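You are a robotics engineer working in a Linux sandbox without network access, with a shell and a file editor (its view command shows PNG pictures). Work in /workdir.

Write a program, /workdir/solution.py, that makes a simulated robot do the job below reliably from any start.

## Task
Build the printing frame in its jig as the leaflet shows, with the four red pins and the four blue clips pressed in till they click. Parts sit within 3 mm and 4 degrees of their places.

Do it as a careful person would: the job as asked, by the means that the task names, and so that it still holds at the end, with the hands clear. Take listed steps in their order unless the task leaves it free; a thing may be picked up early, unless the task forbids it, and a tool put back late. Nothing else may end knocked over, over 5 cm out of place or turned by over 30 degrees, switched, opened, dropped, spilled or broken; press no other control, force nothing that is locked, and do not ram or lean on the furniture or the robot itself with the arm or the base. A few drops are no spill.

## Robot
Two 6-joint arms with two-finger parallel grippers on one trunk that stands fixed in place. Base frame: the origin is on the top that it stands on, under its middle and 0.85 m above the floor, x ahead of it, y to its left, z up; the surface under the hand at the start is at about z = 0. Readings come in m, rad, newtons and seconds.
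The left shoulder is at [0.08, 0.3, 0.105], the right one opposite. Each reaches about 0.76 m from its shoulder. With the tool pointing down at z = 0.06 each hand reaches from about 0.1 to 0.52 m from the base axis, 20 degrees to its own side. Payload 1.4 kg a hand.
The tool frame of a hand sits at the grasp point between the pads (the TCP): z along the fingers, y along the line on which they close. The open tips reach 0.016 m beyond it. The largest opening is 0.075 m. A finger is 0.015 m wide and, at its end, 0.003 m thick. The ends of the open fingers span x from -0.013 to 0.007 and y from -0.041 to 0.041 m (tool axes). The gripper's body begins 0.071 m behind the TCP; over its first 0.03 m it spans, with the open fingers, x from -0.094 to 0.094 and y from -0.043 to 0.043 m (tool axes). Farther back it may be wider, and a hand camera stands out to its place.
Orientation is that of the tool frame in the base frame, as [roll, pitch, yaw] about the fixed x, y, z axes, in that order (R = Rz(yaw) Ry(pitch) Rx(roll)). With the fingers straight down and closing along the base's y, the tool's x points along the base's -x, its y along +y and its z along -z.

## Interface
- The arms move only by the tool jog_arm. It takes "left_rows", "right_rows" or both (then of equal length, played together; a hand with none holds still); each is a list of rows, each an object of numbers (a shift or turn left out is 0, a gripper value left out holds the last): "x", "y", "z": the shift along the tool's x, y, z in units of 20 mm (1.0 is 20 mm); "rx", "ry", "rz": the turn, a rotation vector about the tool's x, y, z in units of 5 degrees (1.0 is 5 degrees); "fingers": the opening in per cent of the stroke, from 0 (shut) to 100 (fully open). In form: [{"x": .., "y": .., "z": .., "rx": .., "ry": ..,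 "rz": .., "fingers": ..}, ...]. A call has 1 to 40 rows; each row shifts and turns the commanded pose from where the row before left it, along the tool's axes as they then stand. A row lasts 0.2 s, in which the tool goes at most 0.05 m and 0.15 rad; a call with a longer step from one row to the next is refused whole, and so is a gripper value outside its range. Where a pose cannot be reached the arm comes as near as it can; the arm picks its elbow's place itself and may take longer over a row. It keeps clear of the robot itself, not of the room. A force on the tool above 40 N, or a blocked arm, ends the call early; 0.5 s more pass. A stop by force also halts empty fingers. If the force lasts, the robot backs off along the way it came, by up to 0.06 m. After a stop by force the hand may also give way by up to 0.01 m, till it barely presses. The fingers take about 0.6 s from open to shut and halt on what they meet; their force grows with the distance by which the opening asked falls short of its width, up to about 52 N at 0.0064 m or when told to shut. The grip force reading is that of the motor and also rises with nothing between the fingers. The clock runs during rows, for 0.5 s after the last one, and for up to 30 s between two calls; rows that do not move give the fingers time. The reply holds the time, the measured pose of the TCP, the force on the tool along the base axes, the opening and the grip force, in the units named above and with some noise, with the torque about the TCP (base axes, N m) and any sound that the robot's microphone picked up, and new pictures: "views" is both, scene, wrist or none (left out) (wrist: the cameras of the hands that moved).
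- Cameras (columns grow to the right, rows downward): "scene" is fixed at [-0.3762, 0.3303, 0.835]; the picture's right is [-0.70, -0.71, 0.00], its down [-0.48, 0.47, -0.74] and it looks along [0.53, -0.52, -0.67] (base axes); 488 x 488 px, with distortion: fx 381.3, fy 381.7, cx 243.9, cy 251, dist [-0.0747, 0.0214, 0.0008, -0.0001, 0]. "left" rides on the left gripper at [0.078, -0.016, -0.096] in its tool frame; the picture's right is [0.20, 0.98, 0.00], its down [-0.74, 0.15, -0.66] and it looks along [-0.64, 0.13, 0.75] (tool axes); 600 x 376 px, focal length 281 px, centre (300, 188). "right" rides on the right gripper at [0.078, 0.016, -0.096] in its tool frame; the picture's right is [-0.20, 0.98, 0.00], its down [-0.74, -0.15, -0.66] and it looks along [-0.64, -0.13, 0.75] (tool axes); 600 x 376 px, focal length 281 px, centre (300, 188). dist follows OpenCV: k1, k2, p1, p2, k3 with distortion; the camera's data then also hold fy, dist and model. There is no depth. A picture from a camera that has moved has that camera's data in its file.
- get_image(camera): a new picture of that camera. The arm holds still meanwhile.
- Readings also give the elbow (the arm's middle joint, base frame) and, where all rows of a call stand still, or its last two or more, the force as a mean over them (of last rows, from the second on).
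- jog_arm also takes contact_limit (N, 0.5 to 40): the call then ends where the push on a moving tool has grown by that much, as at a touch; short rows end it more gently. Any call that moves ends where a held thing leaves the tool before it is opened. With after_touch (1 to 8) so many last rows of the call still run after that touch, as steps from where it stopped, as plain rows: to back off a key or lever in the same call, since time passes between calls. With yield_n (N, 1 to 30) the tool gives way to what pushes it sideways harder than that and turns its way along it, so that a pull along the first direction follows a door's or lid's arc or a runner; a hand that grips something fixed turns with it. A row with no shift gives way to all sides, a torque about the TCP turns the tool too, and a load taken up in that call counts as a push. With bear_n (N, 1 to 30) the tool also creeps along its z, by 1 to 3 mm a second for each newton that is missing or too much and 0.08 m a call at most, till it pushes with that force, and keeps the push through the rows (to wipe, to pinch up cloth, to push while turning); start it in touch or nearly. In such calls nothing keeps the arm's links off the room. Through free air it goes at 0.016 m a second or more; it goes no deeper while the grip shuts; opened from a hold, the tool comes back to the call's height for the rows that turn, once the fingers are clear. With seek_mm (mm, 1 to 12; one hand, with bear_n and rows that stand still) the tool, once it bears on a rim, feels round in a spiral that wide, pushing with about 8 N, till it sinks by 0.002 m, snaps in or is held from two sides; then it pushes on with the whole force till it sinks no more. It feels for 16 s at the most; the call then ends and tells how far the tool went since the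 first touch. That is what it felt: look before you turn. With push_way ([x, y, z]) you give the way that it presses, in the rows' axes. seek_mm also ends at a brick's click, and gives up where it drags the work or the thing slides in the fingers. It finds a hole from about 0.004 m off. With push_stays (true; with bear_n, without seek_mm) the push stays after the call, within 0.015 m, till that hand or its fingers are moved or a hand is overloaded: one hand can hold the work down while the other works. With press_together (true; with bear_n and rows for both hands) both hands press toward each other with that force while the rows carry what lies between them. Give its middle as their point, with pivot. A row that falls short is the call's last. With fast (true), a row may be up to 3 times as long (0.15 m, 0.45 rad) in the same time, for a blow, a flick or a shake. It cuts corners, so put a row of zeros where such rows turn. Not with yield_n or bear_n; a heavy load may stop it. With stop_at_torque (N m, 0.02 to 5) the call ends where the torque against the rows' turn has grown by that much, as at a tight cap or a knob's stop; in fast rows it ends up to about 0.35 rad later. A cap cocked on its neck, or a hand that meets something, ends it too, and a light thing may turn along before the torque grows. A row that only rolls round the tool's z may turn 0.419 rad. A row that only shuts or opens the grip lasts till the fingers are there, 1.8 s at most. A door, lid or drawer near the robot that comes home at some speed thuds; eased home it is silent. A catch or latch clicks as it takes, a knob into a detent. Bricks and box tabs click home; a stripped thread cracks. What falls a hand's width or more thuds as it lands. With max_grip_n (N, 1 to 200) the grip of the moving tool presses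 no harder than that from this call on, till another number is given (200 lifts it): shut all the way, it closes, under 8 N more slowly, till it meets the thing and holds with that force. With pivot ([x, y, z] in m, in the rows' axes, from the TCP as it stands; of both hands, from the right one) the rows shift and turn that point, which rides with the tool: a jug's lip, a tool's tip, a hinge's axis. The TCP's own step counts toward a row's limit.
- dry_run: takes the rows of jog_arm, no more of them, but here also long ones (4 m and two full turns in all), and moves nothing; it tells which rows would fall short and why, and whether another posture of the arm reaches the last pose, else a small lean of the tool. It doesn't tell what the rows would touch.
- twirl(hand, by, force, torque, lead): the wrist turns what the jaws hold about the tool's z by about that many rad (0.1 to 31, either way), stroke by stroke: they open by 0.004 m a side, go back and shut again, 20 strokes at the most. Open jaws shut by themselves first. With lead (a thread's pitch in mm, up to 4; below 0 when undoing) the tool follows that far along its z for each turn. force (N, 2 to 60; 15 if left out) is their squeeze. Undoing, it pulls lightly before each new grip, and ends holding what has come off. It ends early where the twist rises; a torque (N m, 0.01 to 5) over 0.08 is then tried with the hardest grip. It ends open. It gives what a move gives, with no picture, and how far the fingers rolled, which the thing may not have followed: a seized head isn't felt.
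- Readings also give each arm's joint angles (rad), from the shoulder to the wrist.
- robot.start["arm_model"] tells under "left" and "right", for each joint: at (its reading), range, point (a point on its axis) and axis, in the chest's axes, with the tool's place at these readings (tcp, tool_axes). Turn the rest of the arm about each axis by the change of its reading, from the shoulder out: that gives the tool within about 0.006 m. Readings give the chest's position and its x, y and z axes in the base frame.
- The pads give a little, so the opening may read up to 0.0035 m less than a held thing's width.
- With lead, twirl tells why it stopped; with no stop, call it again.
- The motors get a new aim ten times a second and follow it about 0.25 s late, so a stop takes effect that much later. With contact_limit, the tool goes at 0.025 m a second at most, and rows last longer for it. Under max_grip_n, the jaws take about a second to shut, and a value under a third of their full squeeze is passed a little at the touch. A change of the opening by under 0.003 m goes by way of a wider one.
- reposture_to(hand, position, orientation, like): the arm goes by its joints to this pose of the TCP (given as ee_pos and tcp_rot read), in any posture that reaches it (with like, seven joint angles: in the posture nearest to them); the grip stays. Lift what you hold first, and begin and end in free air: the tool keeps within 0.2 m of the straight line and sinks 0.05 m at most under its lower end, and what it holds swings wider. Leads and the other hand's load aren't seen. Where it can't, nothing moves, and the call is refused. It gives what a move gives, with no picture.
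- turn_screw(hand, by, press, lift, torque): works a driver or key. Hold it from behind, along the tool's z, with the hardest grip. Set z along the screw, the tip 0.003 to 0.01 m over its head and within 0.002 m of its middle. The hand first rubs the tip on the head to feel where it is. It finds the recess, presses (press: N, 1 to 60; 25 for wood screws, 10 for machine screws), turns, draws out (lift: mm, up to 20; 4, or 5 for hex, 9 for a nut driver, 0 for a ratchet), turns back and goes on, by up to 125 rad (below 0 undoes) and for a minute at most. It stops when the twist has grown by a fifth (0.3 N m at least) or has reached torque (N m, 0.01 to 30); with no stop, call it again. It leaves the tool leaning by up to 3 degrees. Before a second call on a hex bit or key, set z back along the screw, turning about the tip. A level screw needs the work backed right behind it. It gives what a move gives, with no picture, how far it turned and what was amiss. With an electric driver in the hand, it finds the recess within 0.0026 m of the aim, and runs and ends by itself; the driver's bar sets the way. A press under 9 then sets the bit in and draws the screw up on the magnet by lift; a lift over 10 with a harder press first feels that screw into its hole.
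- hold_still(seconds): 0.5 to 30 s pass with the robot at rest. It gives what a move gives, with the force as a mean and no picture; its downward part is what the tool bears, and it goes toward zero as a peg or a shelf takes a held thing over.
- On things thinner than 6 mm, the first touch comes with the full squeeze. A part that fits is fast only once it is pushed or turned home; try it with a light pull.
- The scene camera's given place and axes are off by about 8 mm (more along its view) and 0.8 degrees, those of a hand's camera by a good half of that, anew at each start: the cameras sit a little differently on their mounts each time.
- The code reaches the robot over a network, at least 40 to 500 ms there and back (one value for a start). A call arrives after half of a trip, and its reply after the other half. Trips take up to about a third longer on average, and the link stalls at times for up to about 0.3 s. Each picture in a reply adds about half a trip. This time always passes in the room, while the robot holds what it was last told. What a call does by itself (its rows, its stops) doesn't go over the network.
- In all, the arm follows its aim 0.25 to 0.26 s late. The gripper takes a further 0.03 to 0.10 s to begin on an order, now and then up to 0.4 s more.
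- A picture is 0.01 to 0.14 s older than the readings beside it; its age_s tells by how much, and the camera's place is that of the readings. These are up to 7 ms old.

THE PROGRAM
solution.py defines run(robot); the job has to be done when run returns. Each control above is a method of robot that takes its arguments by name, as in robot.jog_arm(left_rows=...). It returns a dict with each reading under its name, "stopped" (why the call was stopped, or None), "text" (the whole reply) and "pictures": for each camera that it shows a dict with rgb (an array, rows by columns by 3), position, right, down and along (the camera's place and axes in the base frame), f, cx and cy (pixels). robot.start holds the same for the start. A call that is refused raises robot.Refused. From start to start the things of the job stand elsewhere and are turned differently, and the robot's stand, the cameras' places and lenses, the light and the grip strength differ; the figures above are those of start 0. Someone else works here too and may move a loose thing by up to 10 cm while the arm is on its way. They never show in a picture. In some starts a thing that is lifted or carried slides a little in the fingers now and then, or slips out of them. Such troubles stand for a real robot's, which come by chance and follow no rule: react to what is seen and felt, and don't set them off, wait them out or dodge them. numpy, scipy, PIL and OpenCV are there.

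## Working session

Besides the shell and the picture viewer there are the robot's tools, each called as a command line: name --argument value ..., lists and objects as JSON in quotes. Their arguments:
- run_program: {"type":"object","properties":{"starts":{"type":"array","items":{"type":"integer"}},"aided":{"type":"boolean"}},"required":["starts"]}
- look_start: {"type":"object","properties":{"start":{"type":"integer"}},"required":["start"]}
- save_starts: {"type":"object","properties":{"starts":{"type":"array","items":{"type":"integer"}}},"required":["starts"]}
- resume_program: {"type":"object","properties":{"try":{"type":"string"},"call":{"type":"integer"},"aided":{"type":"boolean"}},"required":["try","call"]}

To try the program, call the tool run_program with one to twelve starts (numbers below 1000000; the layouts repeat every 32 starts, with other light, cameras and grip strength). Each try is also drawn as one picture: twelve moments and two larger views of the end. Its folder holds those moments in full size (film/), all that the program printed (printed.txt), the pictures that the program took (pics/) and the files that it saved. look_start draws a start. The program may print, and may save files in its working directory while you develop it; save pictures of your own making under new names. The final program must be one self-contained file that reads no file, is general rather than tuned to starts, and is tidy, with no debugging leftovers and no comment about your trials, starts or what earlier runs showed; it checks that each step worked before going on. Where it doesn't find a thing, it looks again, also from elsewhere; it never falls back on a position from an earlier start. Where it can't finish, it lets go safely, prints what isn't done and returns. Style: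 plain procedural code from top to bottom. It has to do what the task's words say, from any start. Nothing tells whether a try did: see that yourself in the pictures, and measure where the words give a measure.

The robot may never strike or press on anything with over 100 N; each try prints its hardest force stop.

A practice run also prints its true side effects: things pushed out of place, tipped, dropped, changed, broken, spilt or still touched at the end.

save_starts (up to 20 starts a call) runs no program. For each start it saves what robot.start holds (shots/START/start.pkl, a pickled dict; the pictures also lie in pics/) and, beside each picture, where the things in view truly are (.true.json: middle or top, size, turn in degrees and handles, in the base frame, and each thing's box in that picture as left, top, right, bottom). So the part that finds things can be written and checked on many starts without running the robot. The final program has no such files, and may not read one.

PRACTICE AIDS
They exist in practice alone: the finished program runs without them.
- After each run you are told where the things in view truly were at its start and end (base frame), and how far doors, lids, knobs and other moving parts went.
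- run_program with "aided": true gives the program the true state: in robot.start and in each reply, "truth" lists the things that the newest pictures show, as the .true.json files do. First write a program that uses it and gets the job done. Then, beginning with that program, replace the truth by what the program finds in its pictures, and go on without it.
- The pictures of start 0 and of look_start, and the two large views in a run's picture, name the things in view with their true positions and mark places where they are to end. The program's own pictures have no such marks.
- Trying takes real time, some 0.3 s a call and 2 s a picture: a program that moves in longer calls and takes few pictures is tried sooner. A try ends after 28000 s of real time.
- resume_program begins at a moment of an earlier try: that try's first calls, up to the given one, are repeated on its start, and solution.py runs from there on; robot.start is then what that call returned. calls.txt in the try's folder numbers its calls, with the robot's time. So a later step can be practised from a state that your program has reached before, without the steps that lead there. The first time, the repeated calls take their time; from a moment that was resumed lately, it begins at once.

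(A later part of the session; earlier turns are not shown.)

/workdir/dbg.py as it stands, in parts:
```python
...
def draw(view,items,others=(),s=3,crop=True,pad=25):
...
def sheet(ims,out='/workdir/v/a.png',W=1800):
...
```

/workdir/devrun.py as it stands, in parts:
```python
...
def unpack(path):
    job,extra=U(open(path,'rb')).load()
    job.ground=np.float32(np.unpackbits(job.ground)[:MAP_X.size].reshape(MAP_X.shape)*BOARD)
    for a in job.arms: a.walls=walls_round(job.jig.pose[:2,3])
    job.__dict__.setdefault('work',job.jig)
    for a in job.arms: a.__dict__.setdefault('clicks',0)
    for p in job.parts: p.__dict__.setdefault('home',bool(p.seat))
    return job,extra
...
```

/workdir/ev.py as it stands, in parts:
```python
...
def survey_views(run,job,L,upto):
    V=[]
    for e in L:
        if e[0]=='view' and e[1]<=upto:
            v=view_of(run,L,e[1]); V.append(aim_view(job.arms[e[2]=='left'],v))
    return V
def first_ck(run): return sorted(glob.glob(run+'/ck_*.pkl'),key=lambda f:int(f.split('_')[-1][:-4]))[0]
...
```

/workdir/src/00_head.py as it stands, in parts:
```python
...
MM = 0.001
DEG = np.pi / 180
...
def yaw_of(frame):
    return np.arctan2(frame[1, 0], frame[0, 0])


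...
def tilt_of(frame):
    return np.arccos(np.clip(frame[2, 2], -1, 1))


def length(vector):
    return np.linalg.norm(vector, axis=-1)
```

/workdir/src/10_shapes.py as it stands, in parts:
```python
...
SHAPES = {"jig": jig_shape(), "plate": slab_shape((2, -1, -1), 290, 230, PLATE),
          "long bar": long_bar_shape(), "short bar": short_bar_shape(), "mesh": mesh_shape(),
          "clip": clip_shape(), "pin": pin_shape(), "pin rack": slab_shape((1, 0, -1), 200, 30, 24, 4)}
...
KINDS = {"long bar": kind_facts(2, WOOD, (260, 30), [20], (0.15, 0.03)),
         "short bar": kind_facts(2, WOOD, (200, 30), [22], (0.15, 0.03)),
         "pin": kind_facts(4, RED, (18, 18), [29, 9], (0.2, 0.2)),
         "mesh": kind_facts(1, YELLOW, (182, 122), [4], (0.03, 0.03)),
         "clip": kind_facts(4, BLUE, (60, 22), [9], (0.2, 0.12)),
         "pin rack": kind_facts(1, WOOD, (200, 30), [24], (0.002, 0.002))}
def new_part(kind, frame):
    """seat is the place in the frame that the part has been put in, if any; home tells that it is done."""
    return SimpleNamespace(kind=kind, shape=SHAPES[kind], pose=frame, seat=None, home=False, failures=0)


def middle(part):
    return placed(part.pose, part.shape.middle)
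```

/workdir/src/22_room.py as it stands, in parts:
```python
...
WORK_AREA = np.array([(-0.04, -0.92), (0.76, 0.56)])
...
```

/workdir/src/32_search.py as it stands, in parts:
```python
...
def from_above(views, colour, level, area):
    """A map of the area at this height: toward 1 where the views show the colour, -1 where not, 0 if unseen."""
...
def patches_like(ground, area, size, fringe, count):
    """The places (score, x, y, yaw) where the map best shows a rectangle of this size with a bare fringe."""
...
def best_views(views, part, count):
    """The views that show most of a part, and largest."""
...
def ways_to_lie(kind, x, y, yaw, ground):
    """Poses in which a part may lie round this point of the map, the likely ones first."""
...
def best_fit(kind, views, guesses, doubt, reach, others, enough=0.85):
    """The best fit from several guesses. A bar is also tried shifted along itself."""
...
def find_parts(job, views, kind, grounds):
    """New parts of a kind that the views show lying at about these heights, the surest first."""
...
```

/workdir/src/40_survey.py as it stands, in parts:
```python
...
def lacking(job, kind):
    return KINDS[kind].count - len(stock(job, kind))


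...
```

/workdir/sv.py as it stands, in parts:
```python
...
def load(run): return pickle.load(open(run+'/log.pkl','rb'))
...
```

```bash
cd /workdir; cat src/60_handling* src/80_run*; cat devrun.py x2.py build.py tf.sh tt.py
```

```text
# ---------------------------------------------------------------- measuring at close range

def others_than(job, part):
    return [other for other in [job.jig, *job.parts]
            if other is not part and not (part.kind == "frame" and other.kind in IN_FRAME)]


def refit(job, view, part, guess, doubt, reaches=(7, 16, 35), enough=0.8):
    """Fits a part near where it is thought to be, casting wider if need be."""
    fits = []
    for reach in reaches:
        fits.append(best_fit(part.kind, [view], [guess], doubt * max(1, reach / 10), reach, others_than(job, part), enough - 0.1))
        if fits[-1].quality > enough:
            break
    return max(fits, key=lambda seen: seen.quality)


def anchor(job, view):
    """Corrects a view's poses by where it shows the work, and returns what takes them back to the arm's."""
    seen = refit(job, view, job.work, job.work.pose, np.array([1.5, 1.5, 1.5, 5, 5, 5]) * 1e-3, (6, 12), 0.7)
    drift = seen.pose @ inverse(job.work.pose) if is_good(seen, 0.45, 40) else np.eye(4)
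    view.tool, view.camera = inverse(drift) @ view.tool, inverse(drift) @ view.camera
    return drift


def measure_grip(job, arm, view):
    """Notes how the load sits in the fingers. It lies flat between the pads, but may slide or swing along them."""
    slip = between(np.eye(4), arm.grip @ inverse(arm.planned_grip)) * (1, 0, 1, 0, 1, 0)
    guess = nudged(np.eye(4), slip) @ arm.planned_grip
    doubt = carried_over(guess) * (2.5 * MM, 1 * MM, 2.5 * MM, 0.005 if "bar" in arm.load.kind else 0.03, 0.08, 0.02)
    seen = refit(job, view, arm.load, view.tool @ guess, doubt, enough=0.65)
    if arm.gap < 4 * MM or not is_good(seen, 0.42, 7):
        raise Stuck(f"the {arm.load.kind} is not seen in the fingers")
    arm.load.pose, arm.grip = seen.pose, inverse(view.tool) @ seen.pose


def lose(job, part):
    """Gives up a part's pose, so that it will be searched for."""
    job.parts[:] = [other for other in job.parts if other is not part]
    job.last_loss = middle(part)[:2]


def sits(kind, place, frame):
    """Whether a part with this pose has gone into its place."""
    corners = SHAPES[kind].corners if kind != "pin" else np.array([(0, 0, 2), (0, 0, 27)]) * MM
    turns = np.arange(SAME_TURNED[kind]) * 2 * np.pi / SAME_TURNED[kind]
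    shifts = min((placed(inverse(place) @ frame @ flat_pose(0, 0, 0, turn), corners) - corners for turn in turns),
                 key=lambda shifts: length(shifts).max())
    way = WAYS_IN[kind]
    return np.abs(shifts[:, :2]).max() < way.leeway and -way.depth - way.catch < shifts[:, 2].min() <= shifts[:, 2].max() < way.depth


# ---------------------------------------------------------------- picking up

def pick(job, part, seats):
    """Looks at a part from just above, grasps it, lifts it and measures it in the fingers."""
    grasps, course = GRASPS[part.kind], plan(job, part, seats, job.arms)
    arm = course.arm
    make_way(job, arm)
    for _ in range(3):
        hover = backed_off(part.pose @ grasps.poses[course.grasp], HOVER)
        travel(arm, hover, opening=grasps.openings[course.grasp], picture=True)
        seen = refit(job, look(arm), part, part.pose, np.r_[3 * MM, 3 * MM, 2 * MM, 0.6 * KINDS[part.kind].doubt[3:]])
        if not is_good(seen):
            lose(job, part)
            raise Stuck(f"the {part.kind} is no longer where it was")
        part.pose = tidied(part.kind, seen.pose)
        course = plan(job, part, seats, [arm])
        tool = part.pose @ grasps.poses[course.grasp]
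        if miss(arm, backed_off(tool, HOVER)) < 12 * MM:
            break
    else:
        travel(arm, backed_off(tool, HOVER))
    above = backed_off(tool, 18 * MM)
    drive(arm, line(arm, tool_of(arm), backed_off(tool, 32 * MM)) + line(arm, backed_off(tool, 32 * MM), above),
          opening=grasps.openings[course.grasp])
    settle(arm, above, 1.2 * MM, 3)
    drive(arm, line(arm, tool_of(arm), tool, 5 * MM), free=False)
    settle(arm, tool, 1.2 * MM, 2, free=False)
    send(arm, [], opening=0)
    if abs(arm.gap - grasps.widths[course.grasp]) > 5 * MM:
        raise Stuck(f"the fingers missed the {part.kind}")
    arm.load, arm.picked_at, part.seat = part, tool_of(arm), None
    arm.grip, arm.planned_grip = inverse(tool_of(arm)) @ part.pose, inverse(grasps.poses[course.grasp])
    drive(arm, line(arm, tool_of(arm), backed_off(tool, 35 * MM), 6 * MM), picture=True)
    measure_grip(job, arm, look(arm))
    return course


# ---------------------------------------------------------------- putting down

def sight_goal(job, arm, goal):
    """Measures the load and its seat in one picture, and returns the goal's pose as this arm has it."""
    view = look(arm)
    measure_grip(job, arm, view)
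    drift = anchor(job, view)
    arm.load.pose, base = view.tool @ arm.grip, goal.seat.base
    if base is not job.work:
        seen = refit(job, view, base, base.pose, np.array([1.2, 1.2, 0.3, 3, 2, 8]) * 1e-3, (4, 8), 0.7)
        if is_good(seen, 0.5) and length(between(base.pose, seen.pose)[:3]) < 5 * MM:
            base.pose = levelled(seen.pose, base.pose[2, 3])
            return drift @ seen.pose @ goal.offset
    return drift @ base.pose @ goal.offset


def line_up(job, arm, goal, shift):
    """Brings the load to this shift from its goal, with a look from close by. Returns the goal's pose."""
    for _ in range(4):
        place = sight_goal(job, arm, goal)
        tool = place @ pose(shift) @ inverse(arm.grip)
        if miss(arm, tool) < 3 * MM:
            break
        drive(arm, line(arm, tool_of(arm), tool, 6 * MM), picture=True)
    settle(arm, tool, 0.7 * MM, 6)
    return place


def let_go(arm):
    """Opens the fingers a little and lifts them clear, with a picture."""
    if arm.load:
        arm.load.pose, arm.load = tool_of(arm) @ arm.grip, None
    send(arm, [], opening=arm.gap + LET_GO_GAP + 3 * MM)
    drive(arm, line(arm, tool_of(arm), backed_off(tool_of(arm), HOVER), 8 * MM), picture=True)


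def put_down(job, arm, goal):
    """Takes the load to a free place and lowers it there."""
    travel(arm, raised(goal.pose, 15 * MM) @ inverse(arm.grip), picture=True)
    measure_grip(job, arm, look(arm))
    drive(arm, line(arm, tool_of(arm), raised(goal.pose, -1 * MM) @ inverse(arm.grip), 4 * MM), free=False)


def put_in(job, arm, goal):
    """Takes the load to its seat and lowers it in until it is seen to have gone in."""
    kind = arm.load.kind
    shifts = WAYS_IN[kind].shifts
    travel(arm, raised(goal.pose @ pose(shifts[0]), 14 * MM) @ inverse(arm.grip), picture=True)
    for _ in range(5):
        place = line_up(job, arm, goal, shifts[0])
        tools = [tool_of(arm)] + [place @ pose(shift) @ inverse(arm.grip) for shift in shifts[1:]]
        drive(arm, sum((line(arm, *pair, 2.5 * MM) for pair in zip(tools, tools[1:])), []), free=False, picture=True)
        place = sight_goal(job, arm, goal)
        if sits(kind, place, tool_of(arm) @ arm.grip):
            return
        lift = place[2, 3] + shifts[0, 2] + 6 * MM - lowest(tool_of(arm) @ arm.grip, SHAPES[kind].corners)
        drive(arm, line(arm, tool_of(arm), raised(tool_of(arm), max(lift, 6 * MM)), 5 * MM), picture=True)
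    raise Stuck(f"the {kind} does not go into its place")


def check_seat(job, view, part, seat):
    """Measures a part that has been let go, and notes whether it sits in its seat."""
    anchor(job, view)
    seen = refit(job, view, part, part.pose, np.array([2, 2, 3, 30, 30, 20]) * 1e-3)
    if not is_good(seen, 0.5):
        lose(job, part)
        raise Stuck(f"the {part.kind} is not seen in its place")
    part.pose, part.seat, place = seen.pose, None, seat_pose(seat)
    if not sits(part.kind, raised(place, WAYS_IN[part.kind].catch), part.pose):
        raise Stuck(f"the {part.kind} does not sit in its place")
    if seat.base is job.jig:
        seen = refit(job, view, part, levelled(part.pose, place[2, 3]), np.array([2, 2, 0.2, 1, 1, 20]) * 1e-3, (4,))
        part.pose = levelled(seen.pose, place[2, 3])
    part.seat, part.home = seat, not WAYS_IN[part.kind].catch


# ---------------------------------------------------------------- pressing

HELD_FORCES, FORCES = (10, 16, 20, 24), (12, 18, 22, 26, 30, 34, 38)
PRESSES = np.array([flat_pose(0, 0, 0, spin * DEG) @ pose(turn=(0, np.pi + tilt * DEG, 0))
                    @ pose((np.clip(tilt / 2, -5, 5) * MM - 2.35 * MM, 0, -TIP - 0.5 * MM))
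                    for spin in range(0, 360, 15) for tilt in (0, 6, -6, 12, -12, 20, -20, 28, -28)])


def bearing(arm, angles):
    """How far the aim has to lie beyond these angles for each newton that the fingertips press down."""
    frames = links(arm, angles)
    return -jacobian(frames, placed(frames[-1], (2.35 * MM, 0, TIP)))[2] / STIFFNESS


def top_of(part):
    return pose(placed(part.pose, (0, 0, part.shape.corners[:, 2].max())))


def plan_press(job, part):
    """The arm, and the tool's pose from the part's top, that suit pressing best."""
    room, options = room_round(job, part), []
    for arm in job.arms:
        tools = top_of(part) @ PRESSES
        for cost, angles, press_pose in zip(pose_costs(arm, tools, 0.0, room), angles_for(arm, tools), PRESSES):
            if np.isfinite(cost) and joint_room(arm, angles + (push := 30 * bearing(arm, angles))) > 0.03:
                cost += (length(push[3:]) / 0.12) ** 2 + 1.5 * arm.parked + 0.15 * length(angles - angles_of(arm))
                options.append((cost, arm, press_pose))
    if not options:
        raise Stuck(f"no way to press the {part.kind} was found")
    return min(options, key=lambda option: option[0])[1:]


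def bear_down(arm, part, seat, forces):
    """Pushes down with each force in turn until the part clicks home, and eases off."""
    touching, per_newton, clicks = arm.aim, bearing(arm, angles_of(arm)), arm.clicks
    with contextlib.suppress(Stuck):
        for force in forces:
            if arm.clicks <= clicks:
                send(arm, list(np.linspace(arm.aim, touching + force * per_newton, 3)[1:]), rest=2)
        send(arm, list(np.linspace(arm.aim, touching + 3 * per_newton, 5)[1:]))
    if arm.clicks > clicks:
        part.pose, part.seat, part.home, arm.load = seat_pose(seat), seat, True, None


def press(job, part):
    """Presses a part with the shut fingertips. If it stays high without a click, it has to be put in anew."""
    arm, press_pose = plan_press(job, part)
    make_way(job, arm)
    travel(arm, raised(top_of(part) @ press_pose, 16 * MM), opening=0, picture=True)
    tool = anchor(job, look(arm)) @ top_of(part) @ press_pose
    settle(arm, raised(tool, 6 * MM), 1.2 * MM, 4)
    drive(arm, line(arm, tool_of(arm), raised(tool, -3 * MM), 3 * MM), free=False)
    bear_down(arm, part, part.seat, FORCES)
    drive(arm, line(arm, tool_of(arm), raised(tool, HOVER), 6 * MM), free=False, picture=not part.home)
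    if not part.home:
        check_seat(job, look(arm), part, part.seat)
        if middle(part)[2] - placed(seat_pose(part.seat), part.shape.middle)[2] > 5 * MM:
            part.seat = None
        raise Stuck(f"the {part.kind} did not click")
# ---------------------------------------------------------------- the job

def new_job(robot):
    job = SimpleNamespace(arms=[new_arm(robot, name) for name in ("right", "left")], jig=None, work=None, parts=[],
                          ground=None, last_loss=None)
    for arm in job.arms:
        arm.walls = walls_round((0.25, -0.3))
    return job


def free_hands(job):
    """After a mishap: puts back what a hand still holds, and lifts the hands clear."""
    for arm in job.arms:
        if arm.load and arm.gap < 4 * MM:
            arm.load.pose = tool_of(arm) @ arm.grip
            lose(job, arm.load)
            arm.load = None
        if arm.load:
            travel(arm, backed_off(arm.picked_at, 30 * MM))
            drive(arm, line(arm, tool_of(arm), raised(arm.picked_at, 0.5 * MM), 5 * MM), free=False)
            let_go(arm)
        elif not arm.parked and lowest(tool_of(arm), bulk(arm)) < 50 * MM:
            let_go(arm)


def move_part(job, part, seats):
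    """Takes a loose part into the first seat, or else to a place from which that can be done."""
    course = pick(job, part, seats)
    arm = course.arm
    goal = best_goal(job, arm, seats, course)
    (put_in if goal.seat else put_down)(job, arm, goal)
    if goal.seat is seats[0] and WAYS_IN[part.kind].catch:
        bear_down(arm, part, goal.seat, HELD_FORCES)
    let_go(arm)
    if goal.seat is seats[0] and not part.home:
        check_seat(job, look_at(arm, middle(part), 0.25) if part.kind == "mesh" else look(arm), part, goal.seat)


def fill_seat(job, seats):
    """Gets a part home in the first of these seats, trying anew after mishaps."""
    seat, part, mishap = seats[0], None, None
    for _ in range(14):
        try:
            free_hands(job)
            if part and part.home:
                return
            if job.last_loss is not None or not loose(job, seat.kind) and not part:
                search(job, [seat.kind])
            if not any(part is other for other in job.parts):
                part = choose_part(job, loose(job, seat.kind), seats)
            if part.seat:
                press(job, part)
            else:
                move_part(job, part, seats)
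        except (Stuck, job.arms[0].robot.Refused) as trouble:
            mishap = trouble
            if part:
                part.failures += 1
                part = part if part.seat or near_seat(part, seat) else None
    raise Stuck(mishap)


def near_seat(part, seat):
    return length(middle(part) - placed(seat_pose(seat), part.shape.middle)) < 30 * MM


def run(robot):
    job = new_job(robot)
    try:
        survey(job)
        for kind in PLACES:
            seats = seats_for(job, kind)
            for first in range(len(seats)):
                fill_seat(job, seats[first:])
    except (Stuck, robot.Refused) as trouble:
        print("Gave up:", trouble)
    finish(job)


def finish(job):
    """Lets go, takes the hands clear, and tells what is left undone."""
    for step, subject in [(free_hands, job)] + [(park, arm) for arm in job.arms]:
        try:
            step(subject)
        except (Stuck, job.arms[0].robot.Refused) as trouble:
            print("The hands may not be clear:", trouble)
    undone = {kind: KINDS[kind].count - sum(part.home for part in stock(job, kind)) for kind in PLACES}
    print("Not fitted: " + ", ".join(f"{count} x {kind}" for kind, count in undone.items() if count)
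          if any(undone.values()) else "The frame is built.")
"""dev helpers appended to the built program"""
import pickle,time,sys,os,copy
np.set_printoptions(precision=4,suppress=True,linewidth=200)
DEV=SimpleNamespace(n=0,t=0,log=[],f=None,last=None,view=None,stuck=0,cap=9)
def tr(*a):
    if DEV.f is None: DEV.f=open('trace.txt','w')
    print('%d %.0fs'%(DEV.n,DEV.t),*a,file=DEV.f,flush=True)
def mm(v,d=1): return ' '.join('%.*f'%(d,x*1000) for x in np.ravel(v))
def st(v): return mm(v[:3])+' | '+' '.join('%.1f'%(x/DEG) for x in v[3:])
class Rec:
    def __init__(s,robot): s.r=robot; s.start=robot.start; s.Refused=robot.Refused
    def __getattr__(s,n):
        if n=='r' or n.startswith('__'): raise AttributeError(n)
        def f(**k):
            r=getattr(s.r,n)(**k); DEV.n+=1; DEV.t=r.get('t',DEV.t); DEV.last=r
            DEV.log.append(('call',DEV.n,n,k,{a:b for a,b in r.items() if a!='pictures'}))
            if r.get('stopped'): tr('STOPPED',r['stopped'])
            for a in r:
                if 'hear' in a: tr('SOUND',r[a])
            if 'short by' in r['text']: tr('SHORT',[l for l in r['text'].split('\n') if 'short by' in l][0][-110:])
            return r
        return f
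def save_log(): pickle.dump(DEV.log,open('log.pkl','wb'))
def slim(job):
    j=copy.copy(job); j.arms=[copy.copy(a) for a in job.arms]
    for a in j.arms: a.robot=None; a.picture=None; a.reply=None; a.walls=None
    j.ground=np.packbits(job.ground>0) if job.ground is not None else None
    return j
class P(pickle.Pickler):
    def persistent_id(s,o):
        if isinstance(o,SimpleNamespace) and hasattr(o,'pieces'): return [k for k,v in SHAPES.items() if v is o][0]
class U(pickle.Unpickler):
    def persistent_load(s,k): return SHAPES[k]
def checkpoint(job,tag,extra=None):
    P(open('ck_%d.pkl'%DEV.n,'wb')).dump((slim(job),extra)); tr('CHECKPOINT',tag)
def unpack(path):
    job,extra=U(open(path,'rb')).load()
    job.ground=np.float32(np.unpackbits(job.ground)[:MAP_X.size].reshape(MAP_X.shape)*BOARD)
    for a in job.arms: a.walls=walls_round(job.jig.pose[:2,3])
    job.__dict__.setdefault('work',job.jig)
    for a in job.arms: a.__dict__.setdefault('clicks',0)
    for p in job.parts: p.__dict__.setdefault('home',bool(p.seat))
    return job,extra
def restore(robot,path):
    job,extra=unpack(path); DEV.n=int(path.split('_')[-1][:-4])
    for a in job.arms: a.robot=robot; take_readings(a,robot.start); regain(a); a.bias*=0; a.picture=None
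    return job,extra
def wrap(name,after):
    f=globals()[name]
    def g(*a,**k):
        r=f(*a,**k); after(r,*a,**k); return r
    globals()[name]=g
def _look(v,arm):
    v.n=DEV.n; v.name=arm.name; v.gap=arm.gap
    DEV.log.append(('view',DEV.n,arm.name,dict(tool=v.tool,camera=v.camera,gap=arm.gap,readings=v.readings,way=v.way,focal=v.focal,centre=v.centre)))
def _refit(s,job,view,part,guess,*a,**k):
    tr('  fit',part.kind,'pic',view.n,'q%.2f/%d'%(s.quality,s.hits),st(between(guess,s.pose)))
    DEV.log.append(('fit',view.n,view.name,dict(kind=part.kind,guess=guess,pose=s.pose,tool=view.tool,camera=view.camera,doubt=a[0],q=s.quality,others=[(o.kind,o.pose) for o in others_than(job,part)])))
def _drive(r,arm,path,*a,**k):
    if len(path): tr('  drive',arm.name[0],len(path),'err',st(between(tool_at(arm,path[-1]),tool_of(arm))),'dq',mm(angles_of(arm)-path[-1],0),'bias',mm(arm.bias,0),'way',''.join('-0+'[int(w)+1] for w in arm.way))
def _plan(c,job,part,seats,arms):
    G=GRASPS[part.kind]; tr('plan',part.kind,mm(middle(part),0),'tilt %.0f'%(tilt_of(part.pose)/DEG),c.arm.name,'cost %.1f'%c.cost,'g',c.grasp,'tooltilt %.0f'%(180-tilt_of(part.pose@G.poses[c.grasp])/DEG),'open',mm(G.openings[c.grasp],0),len(c.goals))
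wrap('look',_look); wrap('refit',_refit); wrap('drive',_drive); wrap('plan',_plan)
wrap('measure_grip',lambda r,job,arm,view: tr('  grip gap',mm(arm.gap),'mid',mm(placed(arm.grip,arm.load.shape.middle))))
wrap('sight_goal',lambda t,job,arm,goal: tr('  at',st(between(t,tool_of(arm)@arm.grip))))
wrap('sits',lambda r,kind,place,frame: tr('sits',kind,r,st(between(place,frame))))
wrap('plan_press',lambda r,job,part: tr('press',r[0].name,'tilt %.0f'%(180-tilt_of(r[1])/DEG)))
wrap('best_goal',lambda g,job,arm,seats,c: tr('goal',mm(g.pose[:3,3],0),'seat' if g.seat is seats[0] else 'other' if g.seat else 'station'))
def _send(r,arm,aims,**k):
    if k.get('rest')==2: tr('  push',mm(tool_of(arm)[:3,3]),arm.reply[arm.name+'_force'])
wrap('send',_send)
def _init(s,*a):
    Exception.__init__(s,*a); tr('STUCK',*a); DEV.stuck+=1
    if DEV.stuck>DEV.cap: print('too many:',*a); raise SystemExit
Stuck.__init__=_init
wrap('survey',lambda r,job: [tr('found',p.kind,mm(middle(p),0),'yaw %.0f tilt %.0f'%(yaw_of(p.pose)/DEG,tilt_of(p.pose)/DEG)) for p in [job.jig]+job.parts])
wrap('sight_jig',lambda s,view,guess: tr('  jig',view.n,s and 'q%.2f/%d '%(s.quality,s.hits)+st(between(guess,s.pose))))
wrap('calibrate',lambda r,job,arm,d: tr('errors',*[mm(arm.errors[s],0)+' /' for s in(AT_FOOT,ZERO,MOUNT)]))
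def truth(reply,name): return [t for t in reply.get('truth',[]) if name in t['name']]

def carry_on(robot,job,seats=None,until=None):
    try:
        for kind in PLACES:
            done=sum(p.home for p in stock(job,kind))
            if done==KINDS[kind].count: continue
            if not seats or seats[0].kind!=kind: seats=seats_for(job,kind)[done:]
            while seats:
                fill_seat(job,seats); seats=seats[1:]; checkpoint(job,kind,seats)
            if kind==until: break
    except (Stuck,robot.Refused) as e: print('GAVE UP',e)
    finish(job)
def run(robot):
    robot=Rec(robot)
    try:
        job=new_job(robot); survey(job); checkpoint(job,'survey'); carry_on(robot,job)
    finally: save_log()
import glob,sys
s='\n\n'.join(open(f).read().rstrip()+'\n' for f in sorted(glob.glob('/workdir/src/[0-8]*.py')))
for f in sys.argv[1:]: s+='\n\n'+open(f).read()
open('/workdir/solution.py','w').write(s); compile(s,'solution.py','exec')
#!/bin/bash
# tf.sh RUN [from] [to] : short trace
grep -v " drive\|  jig\|found\|fit jig\|fit frame\|grip gap\|  fit\|push" runs/*$1/trace.txt | awk -v a=${2:-0} -v b=${3:-9999} '$1>=a && $1<=b' | cut -c1-${W:-110}
# python3 tt.py run word [from to] : truth changes of things whose name has the word
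import pickle,sys,glob
run=glob.glob('runs/*'+sys.argv[1])[0]; a,b=(int(x) for x in (sys.argv[3:5] or (0,9999)))
last={}
for e in pickle.load(open(run+'/log.pkl','rb')):
    if e[0]=='call' and e[4].get('truth') and a<=e[1]<=b:
        s=[(t['name'].split()[0][:5],*[round(x*1000) for x in t['centre']],'yaw',t.get('yaw'),'tilt',t.get('tilt'),'foot',round(t['foot_top_z'][0]*1000)) for t in e[4]['truth'] if any(w in t['name'] for w in sys.argv[2].split(',')) and 'board' not in t['name']]
        n=[x for x in s if x not in last]
        for x in n: last[x]=1
        if n: print(e[1],' ; '.join(' '.join(map(str,x)) for x in n))
```

```bash
cd /workdir; ./tf.sh 023_start3 | head -60; cat runs/023_start3/printed.txt; grep found runs/023_start3/trace.txt; ls runs/023_start3 runs/023_start3/film
```

```text
15 82s errors -0 0 -1 0 -16 -0 / -0 4 1 18 -45 11 / 3 -1 9 -5 2 0 /
44 264s errors -9 -4 1 1 -17 -0 / -12 2 0 -52 2 36 / 2 4 -1 -4 -1 -1 /
56 361s CHECKPOINT survey
56 361s plan long bar 304 -569 24 tilt 0 right cost 2.0 g 180 tooltilt 0 open 46 1
58 374s plan long bar 305 -569 22 tilt 0 right cost 2.0 g 180 tooltilt 0 open 46 1
62 383s goal 393 -156 16 seat
64 393s   at 0.1 3.8 25.7 | 1.7 0.4 0.2
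65 395s   at -0.2 0.8 12.9 | 0.4 0.1 -0.3
72 408s   at 2.1 0.6 3.0 | 0.4 -0.9 -0.6
72 408s sits long bar False 2.1 0.6 3.0 | 0.4 -0.9 -0.6
73 410s   at 3.5 -1.3 20.2 | 0.2 -2.3 -1.2
74 412s   at -2.5 -1.4 13.9 | 0.0 1.4 0.4
75 414s   at 0.9 1.9 10.4 | 0.5 -0.1 0.1
82 426s   at -0.3 -0.6 4.8 | -0.3 0.2 -0.2
82 426s sits long bar False -0.3 -0.6 4.8 | -0.3 0.2 -0.2
83 428s   at -1.3 -1.6 19.1 | -1.2 0.3 -0.6
84 430s   at 0.5 0.1 16.2 | -0.4 -0.2 -0.3
90 441s   at -1.1 0.6 -1.3 | 1.3 0.5 0.2
90 441s sits long bar True -1.1 0.6 -1.3 | 1.3 0.5 0.2
92 445s sits long bar True -0.8 0.6 -0.9 | 0.9 0.1 0.1
92 445s CHECKPOINT long bar
92 445s plan long bar 255 -465 24 tilt 0 right cost 0.5 g 36 tooltilt 0 open 46 1
93 452s STUCK the long bar is no longer where it was
94 458s plan long bar 255 -465 23 tilt 0 right cost 1.0 g 44 tooltilt 10 open 46 1
95 468s STUCK the long bar is no longer where it was
96 474s plan long bar 255 -465 23 tilt 0 right cost 3.5 g 36 tooltilt 0 open 46 1
97 485s STUCK the long bar is no longer where it was
98 491s plan long bar 255 -465 23 tilt 0 right cost 1.0 g 44 tooltilt 10 open 46 1
99 501s STUCK the long bar is no longer where it was
100 507s plan long bar 255 -466 23 tilt 0 right cost 3.5 g 36 tooltilt 0 open 46 1
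101 517s STUCK the long bar is no longer where it was
102 523s plan long bar 255 -465 23 tilt 0 right cost 2.8 g 52 tooltilt 20 open 46 1
103 534s STUCK the long bar is no longer where it was
104 540s plan long bar 255 -465 23 tilt 0 right cost 0.5 g 36 tooltilt 0 open 46 1
105 550s STUCK the long bar is no longer where it was
106 556s plan long bar 255 -466 23 tilt 0 right cost 2.8 g 52 tooltilt 20 open 46 1
107 567s STUCK the long bar is no longer where it was
108 573s plan long bar 254 -465 23 tilt 0 right cost 3.5 g 36 tooltilt 0 open 46 1
109 583s STUCK the long bar is no longer where it was
110 589s plan long bar 255 -465 23 tilt 0 right cost 3.5 g 36 tooltilt 0 open 46 1
111 599s STUCK the long bar is no longer where it was
too many: the long bar is no longer where it was
56 361s found jig 308 -155 12 yaw 89 tilt 0
56 361s found long bar 255 -465 24 yaw 89 tilt 0
56 361s found long bar 304 -569 24 yaw 89 tilt 0
56 361s found short bar 518 -420 17 yaw 177 tilt 5
56 361s found pin 128 -137 17 yaw 0 tilt 0
56 361s found pin 219 217 9 yaw -2 tilt 91
56 361s found pin 179 255 18 yaw -55 tilt 178
56 361s found mesh 427 138 15 yaw 89 tilt 0
56 361s found clip 448 -614 10 yaw 153 tilt 13
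56 361s found clip 593 -478 3 yaw 25 tilt 0
56 361s found clip 68 -489 5 yaw 149 tilt 0
56 361s found clip 539 -567 5 yaw 55 tilt 0
56 361s found pin rack 286 142 19 yaw 89 tilt 0
56 361s found short bar 259 -465 48 yaw 89 tilt 2
56 361s found pin 527 121 20 yaw 0 tilt 0
runs/023_start3:
calls.txt
ck_56.pkl
ck_92.pkl
film
film.png
log.pkl
pics
printed.txt
solution.py
trace.txt

runs/023_start3/film:
00_0s.png
01_37s.png
02_60s.png
03_88s.png
04_123s.png
05_160s.png
06_200s.png
07_264s.png
08_331s.png
09_417s.png
10_501s.png
11_599s.png
```

```bash
cd /workdir; python3 tt.py 023_start3 bar; cat sv.py; cat ev.py
```

```text
1 long 313 -563 24 yaw 90.0 tilt 0 foot 8 ; short 415 -355 20 yaw -180.0 tilt 0 foot 8 ; long 263 -460 24 yaw 90.0 tilt 0 foot 8 ; short 525 -412 20 yaw 178.0 tilt 6 foot -3
61 short 415 -355 20 yaw 180.0 tilt 0 foot 8
62 long 314 -562 55 yaw 90.0 tilt 0 foot 39
63 long 393 -150 65 yaw 90.0 tilt 0 foot 49
64 long 395 -149 60 yaw 90.0 tilt 0 foot 43
65 long 398 -150 47 yaw 90.0 tilt 1 foot 29
66 long 397 -150 46 yaw 90.0 tilt 1 foot 28
67 long 396 -150 44 yaw 90.0 tilt 1 foot 27
68 long 398 -150 45 yaw 89.0 tilt 2 foot 27
69 long 398 -150 46 yaw 90.0 tilt 2 foot 29
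70 long 396 -151 45 yaw 90.0 tilt 1 foot 28
71 long 397 -150 46 yaw 90.0 tilt 2 foot 29
72 long 398 -148 37 yaw 89.0 tilt 2 foot 17
73 long 399 -148 52 yaw 89.0 tilt 2 foot 32
74 long 399 -152 47 yaw 90.0 tilt 2 foot 29
75 long 396 -149 44 yaw 90.0 tilt 1 foot 26
76 long 398 -151 45 yaw 89.0 tilt 1 foot 29
77 long 398 -150 46 yaw 90.0 tilt 2 foot 28
78 long 397 -151 46 yaw 90.0 tilt 1 foot 29
79 long 398 -151 47 yaw 90.0 tilt 2 foot 30
80 long 400 -149 50 yaw 90.0 tilt 2 foot 32
81 long 397 -149 47 yaw 90.0 tilt 2 foot 29
82 long 398 -150 38 yaw 90.0 tilt 2 foot 21
83 long 399 -151 52 yaw 89.0 tilt 1 foot 35
84 long 398 -149 49 yaw 90.0 tilt 1 foot 32
85 long 398 -150 48 yaw 90.0 tilt 1 foot 31
86 long 397 -149 47 yaw 90.0 tilt 1 foot 30
87 long 397 -151 45 yaw 90.0 tilt 0 foot 29
88 long 397 -149 46 yaw 90.0 tilt 0 foot 29
89 long 397 -148 46 yaw 90.0 tilt 1 foot 29
90 long 398 -151 32 yaw 90.0 tilt 0 foot 16
# python3 sv.py run pic[,pic..] [scale] : overlays of the fits made in these pictures
from dbg import *
def load(run): return pickle.load(open(run+'/log.pkl','rb'))
def view_of(run,L,n,f=None):
    e=[e for e in L if e[0]=='view' and e[1]==n][0]; d=e[3]
    fs=sorted(glob.glob(run+'/pics/*.png'),key=lambda f:int(f.split('/')[-1].split('_')[0])); ns=[x[1] for x in L if x[0]=='call' and x[3].get('views')=='wrist']
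    p=fs[ns.index(n)-len(ns)]
    v=SimpleNamespace(rgb=cv2.imread(p)[...,::-1].copy(),keyed={},hand_doubt=1.5*MM,n=n,**d)
    v.hand=[walls_of(q) for q in finger_parts(v.gap)+[box_corners(HAND_BODY[0])]]
    grey=np.median(v.rgb[cv2.erode(1-unblocked(v),np.ones((41,41)))>.9]+3.0,axis=0); v.rgb=np.float32(v.rgb*np.clip(grey.mean()/grey,.85,1.15))
    if f: v.tool,v.camera=f['tool'],f['camera']
    return v
def oth(f): return [new_part(k,p) for k,p in f['others']]
def overlay(run,L,n,s=2,which='pose'):
    v=view_of(run,L,n); im=cv2.resize(u8(v),None,fx=s,fy=s,interpolation=cv2.INTER_CUBIC)
    for e in L:
        if e[0]=='fit' and e[1]==n:
            f=e[3]; v.tool,v.camera=f['tool'],f['camera']; p,nn,k,_=edges_of_pieces(v,SHAPES[f['kind']],f[which],oth(f))
            if not len(p): continue
            px,_=project(v,placed(f[which],p)); m,t,_=find_edges(v,px,nn,k,2)
            for a,mm,tt in zip(px,m,t):
                c=(0,255,0) if tt>.5 and abs(mm)<.9 else (255,0,255) if tt>.5 else (255,255,0)
                cv2.circle(im,tuple(((a+.5)*s*16-8).astype(int)),18,c,-1,cv2.LINE_AA,4)
    cv2.putText(im,run[5:]+' '+str(n),(5,20),0,.6,(255,255,255)); return im
if __name__=='__main__':
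    ims=[]; s=1.5; which='pose'; a=sys.argv[1:]
    if a[0][0]=='-': s=float(a[0][1:]); a=a[1:]
    if a[0]=='guess': which='guess'; a=a[1:]
    for run,ns in zip(a[::2],a[1::2]):
        run=glob.glob('runs/*'+run)[0]; L=load(run); ims+=[overlay(run,L,int(n),s,which) for n in ns.split(',')]
    sheet(ims,W=int(min(len(ims),max(1,1800//int(600*s)))*600*s))
from sv import *
import json,time
from t7 import NAMES
src=open('devrun.py').read(); exec(src[src.index('class U('):src.index('def restore')]); exec(src[src.index('def mm('):src.index('class Rec')])
def true_parts(n):
    T=json.load(open(f'shots/{n%32}/pics/000_scene.true.json'))['things']
    return [(NAMES[t['name']],np.array(t['centre']),t['yaw'],t['tilt']) for t in T if t['name'] in NAMES]
def survey_views(run,job,L,upto):
    V=[]
    for e in L:
        if e[0]=='view' and e[1]<=upto:
            v=view_of(run,L,e[1]); V.append(aim_view(job.arms[e[2]=='left'],v))
    return V
def first_ck(run): return sorted(glob.glob(run+'/ck_*.pkl'),key=lambda f:int(f.split('_')[-1][:-4]))[0]
def compare(run,parts):
    T=true_parts(int(run.split('start')[1])); D=[]
    for k,c,y,t in T:
        c2=[p for p in parts if p.kind==k]
        D.append(min([(length(middle(p)-c),i,p) for i,p in enumerate(c2)] or [(9,0,None)]))
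    off=np.median([middle(p)-c for (d,_,p),(k,c,y,t) in zip(D,T) if d<.03],0); o=[]; used=[]
    for (d,_,p),(k,c,y,t) in zip(D,T):
        if d>.03: o.append('MISS %s %s t%d'%(k,c[:2],t)); continue
        used.append(id(p)); e=middle(p)-c-off; dy=((yaw_of(p.pose)/DEG-y+180)%360-180) if 'bar' in k else 0; dt=tilt_of(p.pose)/DEG-t
        if length(e)>.005 or abs(dy)>3 or abs(dt)>5: o.append('OFF %s %s e %s yaw %.0f tilt %.0f/%d'%(k,c[:2],mm(e,0),dy,dt+t,t))
    o+=['EXTRA %s %s'%(p.kind,middle(p)) for p in parts if id(p) not in used and p.kind!='pin rack']
    if not [p for p in parts if p.kind=='pin rack']: o.append('NO RACK')
    print(run[5:],'off',mm(off,0),*o,sep='\n   ')
if __name__=='__main__':
    for run in sys.argv[2:]:
        ck=first_ck(run); job,_=unpack(ck)
        if sys.argv[1]=='redo':
            L=load(run); V=survey_views(run,job,L,int(ck.split('_')[-1][:-4])); job.parts=[]; t=time.process_time()
            for kind in KINDS: job.parts+=find_parts(job,V,kind,[4*MM])[:lacking(job,kind)]
            print(len(V),'views %.0fs'%(time.process_time()-t))
        compare(run,job.parts)
```

```bash
cd /workdir; export OMP_NUM_THREADS=1; ls runs; ls -d runs/*/ | while read r; do ls $r | grep -q ck_ && echo -n "$r "; done; echo; cat dbg.py; cat t7.py
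```

```text
002_start1
004_start0
005_start0
006_start0
006_start1
006_start2
007_start0
008_start0
009_start0
010_start17
010_start19
010_start3
010_start6
011_start0
011_start12
011_start2
012_start0
012_start12
013_start35
013_start37
013_start38
013_start40
013_start45
013_start49
013_start52
013_start54
013_start58
013_start61
014_start0
015_start1
016_start0
016_start1
016_start12
017_start1
018_start1
019_start1
020_start1
021_start1
022_start1
023_start0
023_start12
023_start2
023_start3
runs/012_start0/ runs/012_start12/ runs/013_start35/ runs/013_start45/ runs/013_start49/ runs/013_start54/ runs/013_start61/ runs/016_start0/ runs/016_start1/ runs/016_start12/ runs/019_start1/ runs/020_start1/ runs/021_start1/ runs/023_start0/ runs/023_start12/ runs/023_start2/ runs/023_start3/ 
import glob,pickle,sys,cv2,numpy as np
np.set_printoptions(precision=4,suppress=True,linewidth=170)
for _f in sorted(glob.glob('/workdir/src/[0-8]*.py')): exec(compile(open(_f).read(),_f,'exec'))
def u8(v): return np.ascontiguousarray(np.clip(v.rgb[...,::-1],0,255).astype(np.uint8))
def draw(view,items,others=(),s=3,crop=True,pad=25):
    im=cv2.resize(u8(view),None,fx=s,fy=s,interpolation=cv2.INTER_CUBIC); A=[]
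    for shape,T in items:
        p,n,k,_=edges_of_pieces(view,shape,T,others)
        if not len(p): continue
        px,_=project(view,placed(T,p)); m,t,_=find_edges(view,px,n,k,2); A.append(px)
        for a,mm,tt in zip(px,m,t):
            c=(0,255,0) if tt>.5 and abs(mm)<.9 else (255,0,255) if tt>.5 else (255,255,0)
            cv2.circle(im,tuple(((a+.5)*s*16-8).astype(int)),20,c,-1,cv2.LINE_AA,4)
    if crop and A:
        A=np.vstack(A); lo=np.maximum(A.min(0)-pad,0).astype(int)*s; hi=(A.max(0)+pad).astype(int)*s; im=im[lo[1]:hi[1],lo[0]:hi[0]]
    return im
def sheet(ims,out='/workdir/v/a.png',W=1800):
    rows=[[]];w=0
    for i in ims:
        i=i[:,:W]
        if w+i.shape[1]>W: rows.append([]);w=0
        rows[-1].append(i);w+=i.shape[1]
    R=[]
    for r in rows:
        H=max(i.shape[0] for i in r); a=np.hstack([cv2.copyMakeBorder(i,0,H-i.shape[0],0,0,0) for i in r]); R.append(cv2.copyMakeBorder(a,0,2,0,W-a.shape[1],0))
    cv2.imwrite(out,np.vstack(R))
class Replay:
    class Refused(Exception): pass
    def __init__(s,run): s.log=pickle.load(open(run+'/log.pkl','rb')); s.start=s.log[0][2]; s.i=0
    def jog_arm(s,**k):
        s.i+=1; return s.log[s.i][2]
def views_of(run):
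    """all pictures of a logged run as views, with fresh arms; way from the commanded joint path"""
    rb=Replay(run); arms={n:new_arm(rb,n) for n in('left','right')}; V=[]; lag=[]
    cmd={n:links(a,a.readings)[-1] for n,a in arms.items()}; qa={n:a.readings.copy() for n,a in arms.items()}
    for i,(nm,k,r) in enumerate(rb.log[1:],1):
        for n,a in arms.items():
            if n+'_rows' not in k: continue
            for w in k[n+'_rows']:
                cmd[n]=cmd[n]@pose([w.get(c,0)*.02 for c in 'xyz'],[w.get(c,0)*5*DEG for c in('rx','ry','rz')]); q=plain_joints(a,cmd[n])
                a.way=np.where(abs(q-qa[n])>1e-4,np.sign(q-qa[n]),a.way); qa[n]=q
            take_readings(a,r); lag.append((n,a.way.copy(),qa[n]-a.readings,a.readings.copy(),i))
            if n in (r.get('pictures') or {}):
                v=look(a); v.arm=a; v.i=i; v.reply=r; v.name=n; V.append(v)
    return arms,V,lag
# offline planner check on the true layouts
from dbg import *
import json,time
NAMES={'long frame bar':'long bar','short frame bar':'short bar','yellow mesh panel':'mesh','red corner pin':'pin','blue mesh clip':'clip'}
def fake(i):
    s=pickle.load(open(f'shots/{i}/start.pkl','rb')); rb=SimpleNamespace(start=s)
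    T=json.load(open(f'shots/{i}/pics/000_scene.true.json'))['things']
    job=SimpleNamespace(arms=[new_arm(rb,n) for n in('right','left')],parts=[])
    my=[t for t in T if 'mesh panel board' in t['name']] or [t for t in T if 'yellow' in t['name']]
    jy=min((-.05,-.15,-.25),key=lambda y:abs(my[0]['centre'][1]-.295-y)); jx=.312
    if i in(15,17,19,29): jx=.262; jy=-.2 if i!=17 else -.3
    if i==20: jy=-.3; jx=.312
    job.jig=new_part('jig',flat_pose(jx,jy,0,90*DEG))
    for a in job.arms: a.walls=walls_round((jx,jy))
    job.ground=np.float32(((abs(MAP_X-jx-.039)<.17)&(abs(MAP_Y-jy+.31)<.135)|(abs(MAP_X-jx-.075)<.135)&(abs(MAP_Y-jy-.295)<.12))*BOARD)
    job.parts.append(new_part('pin rack',flat_pose(jx-.025,jy+.295,.008,90*DEG)))
    for t in T:
        if t['name'] not in NAMES: continue
        k=NAMES[t['name']]; sh=SHAPES[k]; best=None
        for az in (np.arange(72)*5*DEG if t['tilt']>1 else [0]):
            F=pose(turn=t['tilt']*DEG*np.array([np.cos(az),np.sin(az),0]))@flat_pose(0,0,0,t['yaw']*DEG); F[:3,3]=t['centre']-placed(F,sh.middle)
            c=clash(job.ground,F,sh.skin)+3*abs(lowest(F,sh.corners)-max(0,t['foot_top_z'][0]))+(1e-3*np.cos(az-i) if k=='pin' else 0)
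            if best is None or c<best[0]: best=c,F
        job.parts.append(new_part(k,tidied(k,best[1])))
    return job
if __name__=='__main__':
  for i in map(int,sys.argv[1:]):
    job=fake(i); out=[]; t0=time.time()
    for kind in('long bar','short bar','pin','mesh','clip'):
        seats=seats_for(job,kind); out.append('|')
        while seats:
            loose=[p for p in stock(job,kind) if not p.seat]
            if not loose: break
            part=choose_part(job,loose,seats)
            for k in range(4):
                try: c=plan(job,part,seats,job.arms)
                except Stuck: out.append('XX%s%s/%d'%(kind,middle(part)[:2].round(2),tilt_of(part.pose)/DEG)); break
                G=GRASPS[kind]; arm=c.arm; arm.grip=inverse(G.poses[c.grasp]); arm.load=part; arm.gap=G.widths[c.grasp]
                g=best_goal(job,arm,seats,c); tl=180-tilt_of(part.pose@G.poses[c.grasp])/DEG
                out.append('%s%.0f'%(arm.name[0],c.cost)+('t%d'%round(tl) if tl>3 else '')+('e' if arm.gap>.05 else '')+('' if g.seat is seats[0] else 'H' if g.seat else 'S'))
                part.pose=tidied(kind,g.pose)
                if g.seat is seats[0]: break
                if kind=='pin' and not g.seat and part.pose[2,2]<-.1: part.pose=raised(part.pose,-.009)@pose(turn=(-18*DEG,0,0))
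            part.seat=seats.pop(0); part.pose=seat_pose(part.seat)
    print(i,'%.0fs'%(time.time()-t0),*out,flush=True)
```

View /workdir/runs/023_start3/film/00_0s.png

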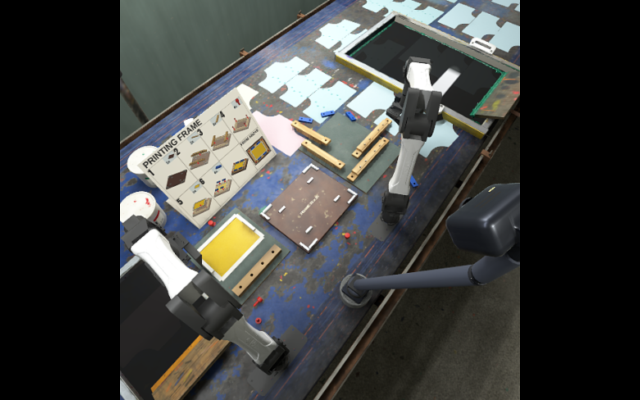

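```bash
cd /workdir; export OMP_NUM_THREADS=1; (timeout 560 python3 ev.py redo runs/013_start35 runs/013_start45 runs/013_start49 runs/013_start54 runs/013_start61 runs/016_start1 > o1.txt 2>&1 &  timeout 560 python3 ev.py redo runs/023_start0 runs/023_start12 runs/023_start2 runs/023_start3 runs/021_start1 runs/016_start12 > o2.txt 2>&1; wait); cat o1.txt o2.txt
```

```text
41 views 19s
013_start35
   off
   -7 -6 0
   MISS short bar [ 0.415 -0.355] t0
   OFF mesh [0.427 0.145] e 7 -0 -2 yaw 0 tilt 1/0
   OFF pin [0.219 0.219] e 8 2 0 yaw 0 tilt 91/91
   MISS pin [0.531 0.129] t0
   OFF pin [0.178 0.258] e 8 2 0 yaw 0 tilt 179/180
37 views 24s
013_start45
   off
   18 -5 -1
   MISS short bar [ 0.415 -0.355] t0
   MISS mesh [0.405 0.119] t0
   MISS pin [0.245 0.219] t53
   OFF pin [0.169 0.025] e 5 2 5 yaw 0 tilt 0/0
   OFF pin [0.233 0.113] e 3 4 -0 yaw 0 tilt 0/0
35 views 22s
013_start49
   off
   -10 -7 -1
   MISS long bar [ 0.213 -0.61 ] t0
39 views 22s
013_start54
   off
   -11 3 -2
   MISS long bar [ 0.211 -0.36 ] t0
   MISS short bar [ 0.415 -0.255] t0
   OFF pin [ 0.128 -0.016] e -2 -1 2 yaw 0 tilt 5/0
36 views 19s
013_start61
   off
   -5 -4 -1
   MISS short bar [ 0.463 -0.182] t0
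   OFF mesh [0.399 0.092] e 7 -0 -2 yaw 0 tilt 0/0
   OFF pin [ 0.164 -0.008] e 6 2 -0 yaw 0 tilt 0/0
   OFF pin [0.173 0.178] e 7 5 -0 yaw 0 tilt 0/0
   OFF pin [0.257 0.212] e 5 5 -5 yaw 0 tilt 0/0
   OFF pin [ 0.211 -0.013] e 6 1 -0 yaw 0 tilt 0/0
40 views 23s
016_start1
   off
   -12 -1 -1
   OFF pin [0.215 0.338] e 3 2 -1 yaw 0 tilt 5/0
   MISS pin [0.529 0.213] t0
   EXTRA clip [ 0.4514 -0.4326  0.0123]
38 views 20s
023_start0
   off
   12 2 -1
40 views 19s
023_start12
   off
   5 -0 -1
45 views 22s
023_start2
   off
   8 3 -0
   MISS short bar [ 0.403 -0.34 ] t0
   MISS pin [0.268 0.208] t1
42 views 22s
023_start3
   off
   -7 -6 -1
   MISS short bar [ 0.415 -0.355] t0
   MISS short bar [ 0.525 -0.412] t6
   OFF mesh [0.427 0.145] e 7 -1 -0 yaw 0 tilt 0/0
   OFF pin [0.219 0.219] e 8 4 1 yaw 0 tilt 91/91
   OFF pin [0.531 0.129] e 7 -2 -0 yaw 0 tilt 0/0
   OFF pin [0.178 0.258] e 8 3 2 yaw 0 tilt 178/180
58 views 24s
021_start1
   off
   -15 -2 2
   MISS long bar [ 0.197 -0.364] t0
   MISS short bar [ 0.405 -0.269] t0
   MISS long bar [ 0.248 -0.366] t0
   MISS short bar [ 0.452 -0.327] t0
   MISS mesh [0.427 0.245] t0
   MISS pin [0.215 0.338] t0
   MISS pin [0.225 0.214] t0
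   MISS clip [ 0.343 -0.451] t0
   MISS pin [0.18  0.184] t0
   MISS pin [0.529 0.213] t0
   NO RACK
40 views 19s
016_start12
   off
   5 -0 -1
```

```bash
cd /workdir; export OMP_NUM_THREADS=1; cat > t16.py <<'E'
# why a part is missed: python3 t16.py run kind x y
from ev import *
run=glob.glob('runs/*'+sys.argv[1])[0]; kind=sys.argv[2]; xy=np.array([float(sys.argv[3]),float(sys.argv[4])])
ck=first_ck(run); job,_=unpack(ck); L=load(run); V=survey_views(run,job,L,int(ck.split('_')[-1][:-4])); job.parts=[]
for k in KINDS:
    if k==kind: break
    job.parts+=find_parts(job,V,k,[4*MM])[:lacking(job,k)]
facts=KINDS[kind]; others=[job.jig,*job.parts]; ims=[]
for level in facts.levels:
    col=from_above(V,facts.colour,4*MM+level,WORK_AREA); ims.append(cv2.cvtColor(cv2.resize(np.uint8((col+1)*127),None,fx=2,fy=2),cv2.COLOR_GRAY2BGR))
    for s,x,y,yaw in patches_like(col,WORK_AREA,facts.patch,6*MM,2*facts.count+4):
        print('%.2f %.3f %.3f %.0f'%(s,x,y,yaw/DEG))
        if length(xy-(x,y))<.05:
            G=ways_to_lie(kind,x,y,yaw,4*MM); W=best_views(V,new_part(kind,G[0]),4)
            seen=best_fit(kind,W,G,facts.doubt,9,others); print('   ->',seen.quality,seen.hits,middle(new_part(kind,seen.pose)),yaw_of(seen.pose)/DEG,tilt_of(seen.pose)/DEG,[v.n for v in W])
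            for v in W:
                s1=best_fit(kind,[v],G,facts.doubt,9,others); print('      ',v.n,v.name,'%.2f'%s1.quality,int(s1.hits),middle(new_part(kind,s1.pose)),yaw_of(s1.pose)/DEG)
                ims.append(draw(v,[(SHAPES[kind],seen.pose)],others,2))
sheet(ims)
E
python3 t16.py 023_start2 "short bar" .411 -.337
```

```text
0.73 0.270 -0.490 90
0.70 0.293 0.148 90
0.68 0.492 -0.423 7
0.67 0.270 -0.430 90
0.65 0.170 -0.545 90
0.62 0.172 -0.488 90
0.54 0.270 -0.542 90
0.51 0.273 -0.380 90
```

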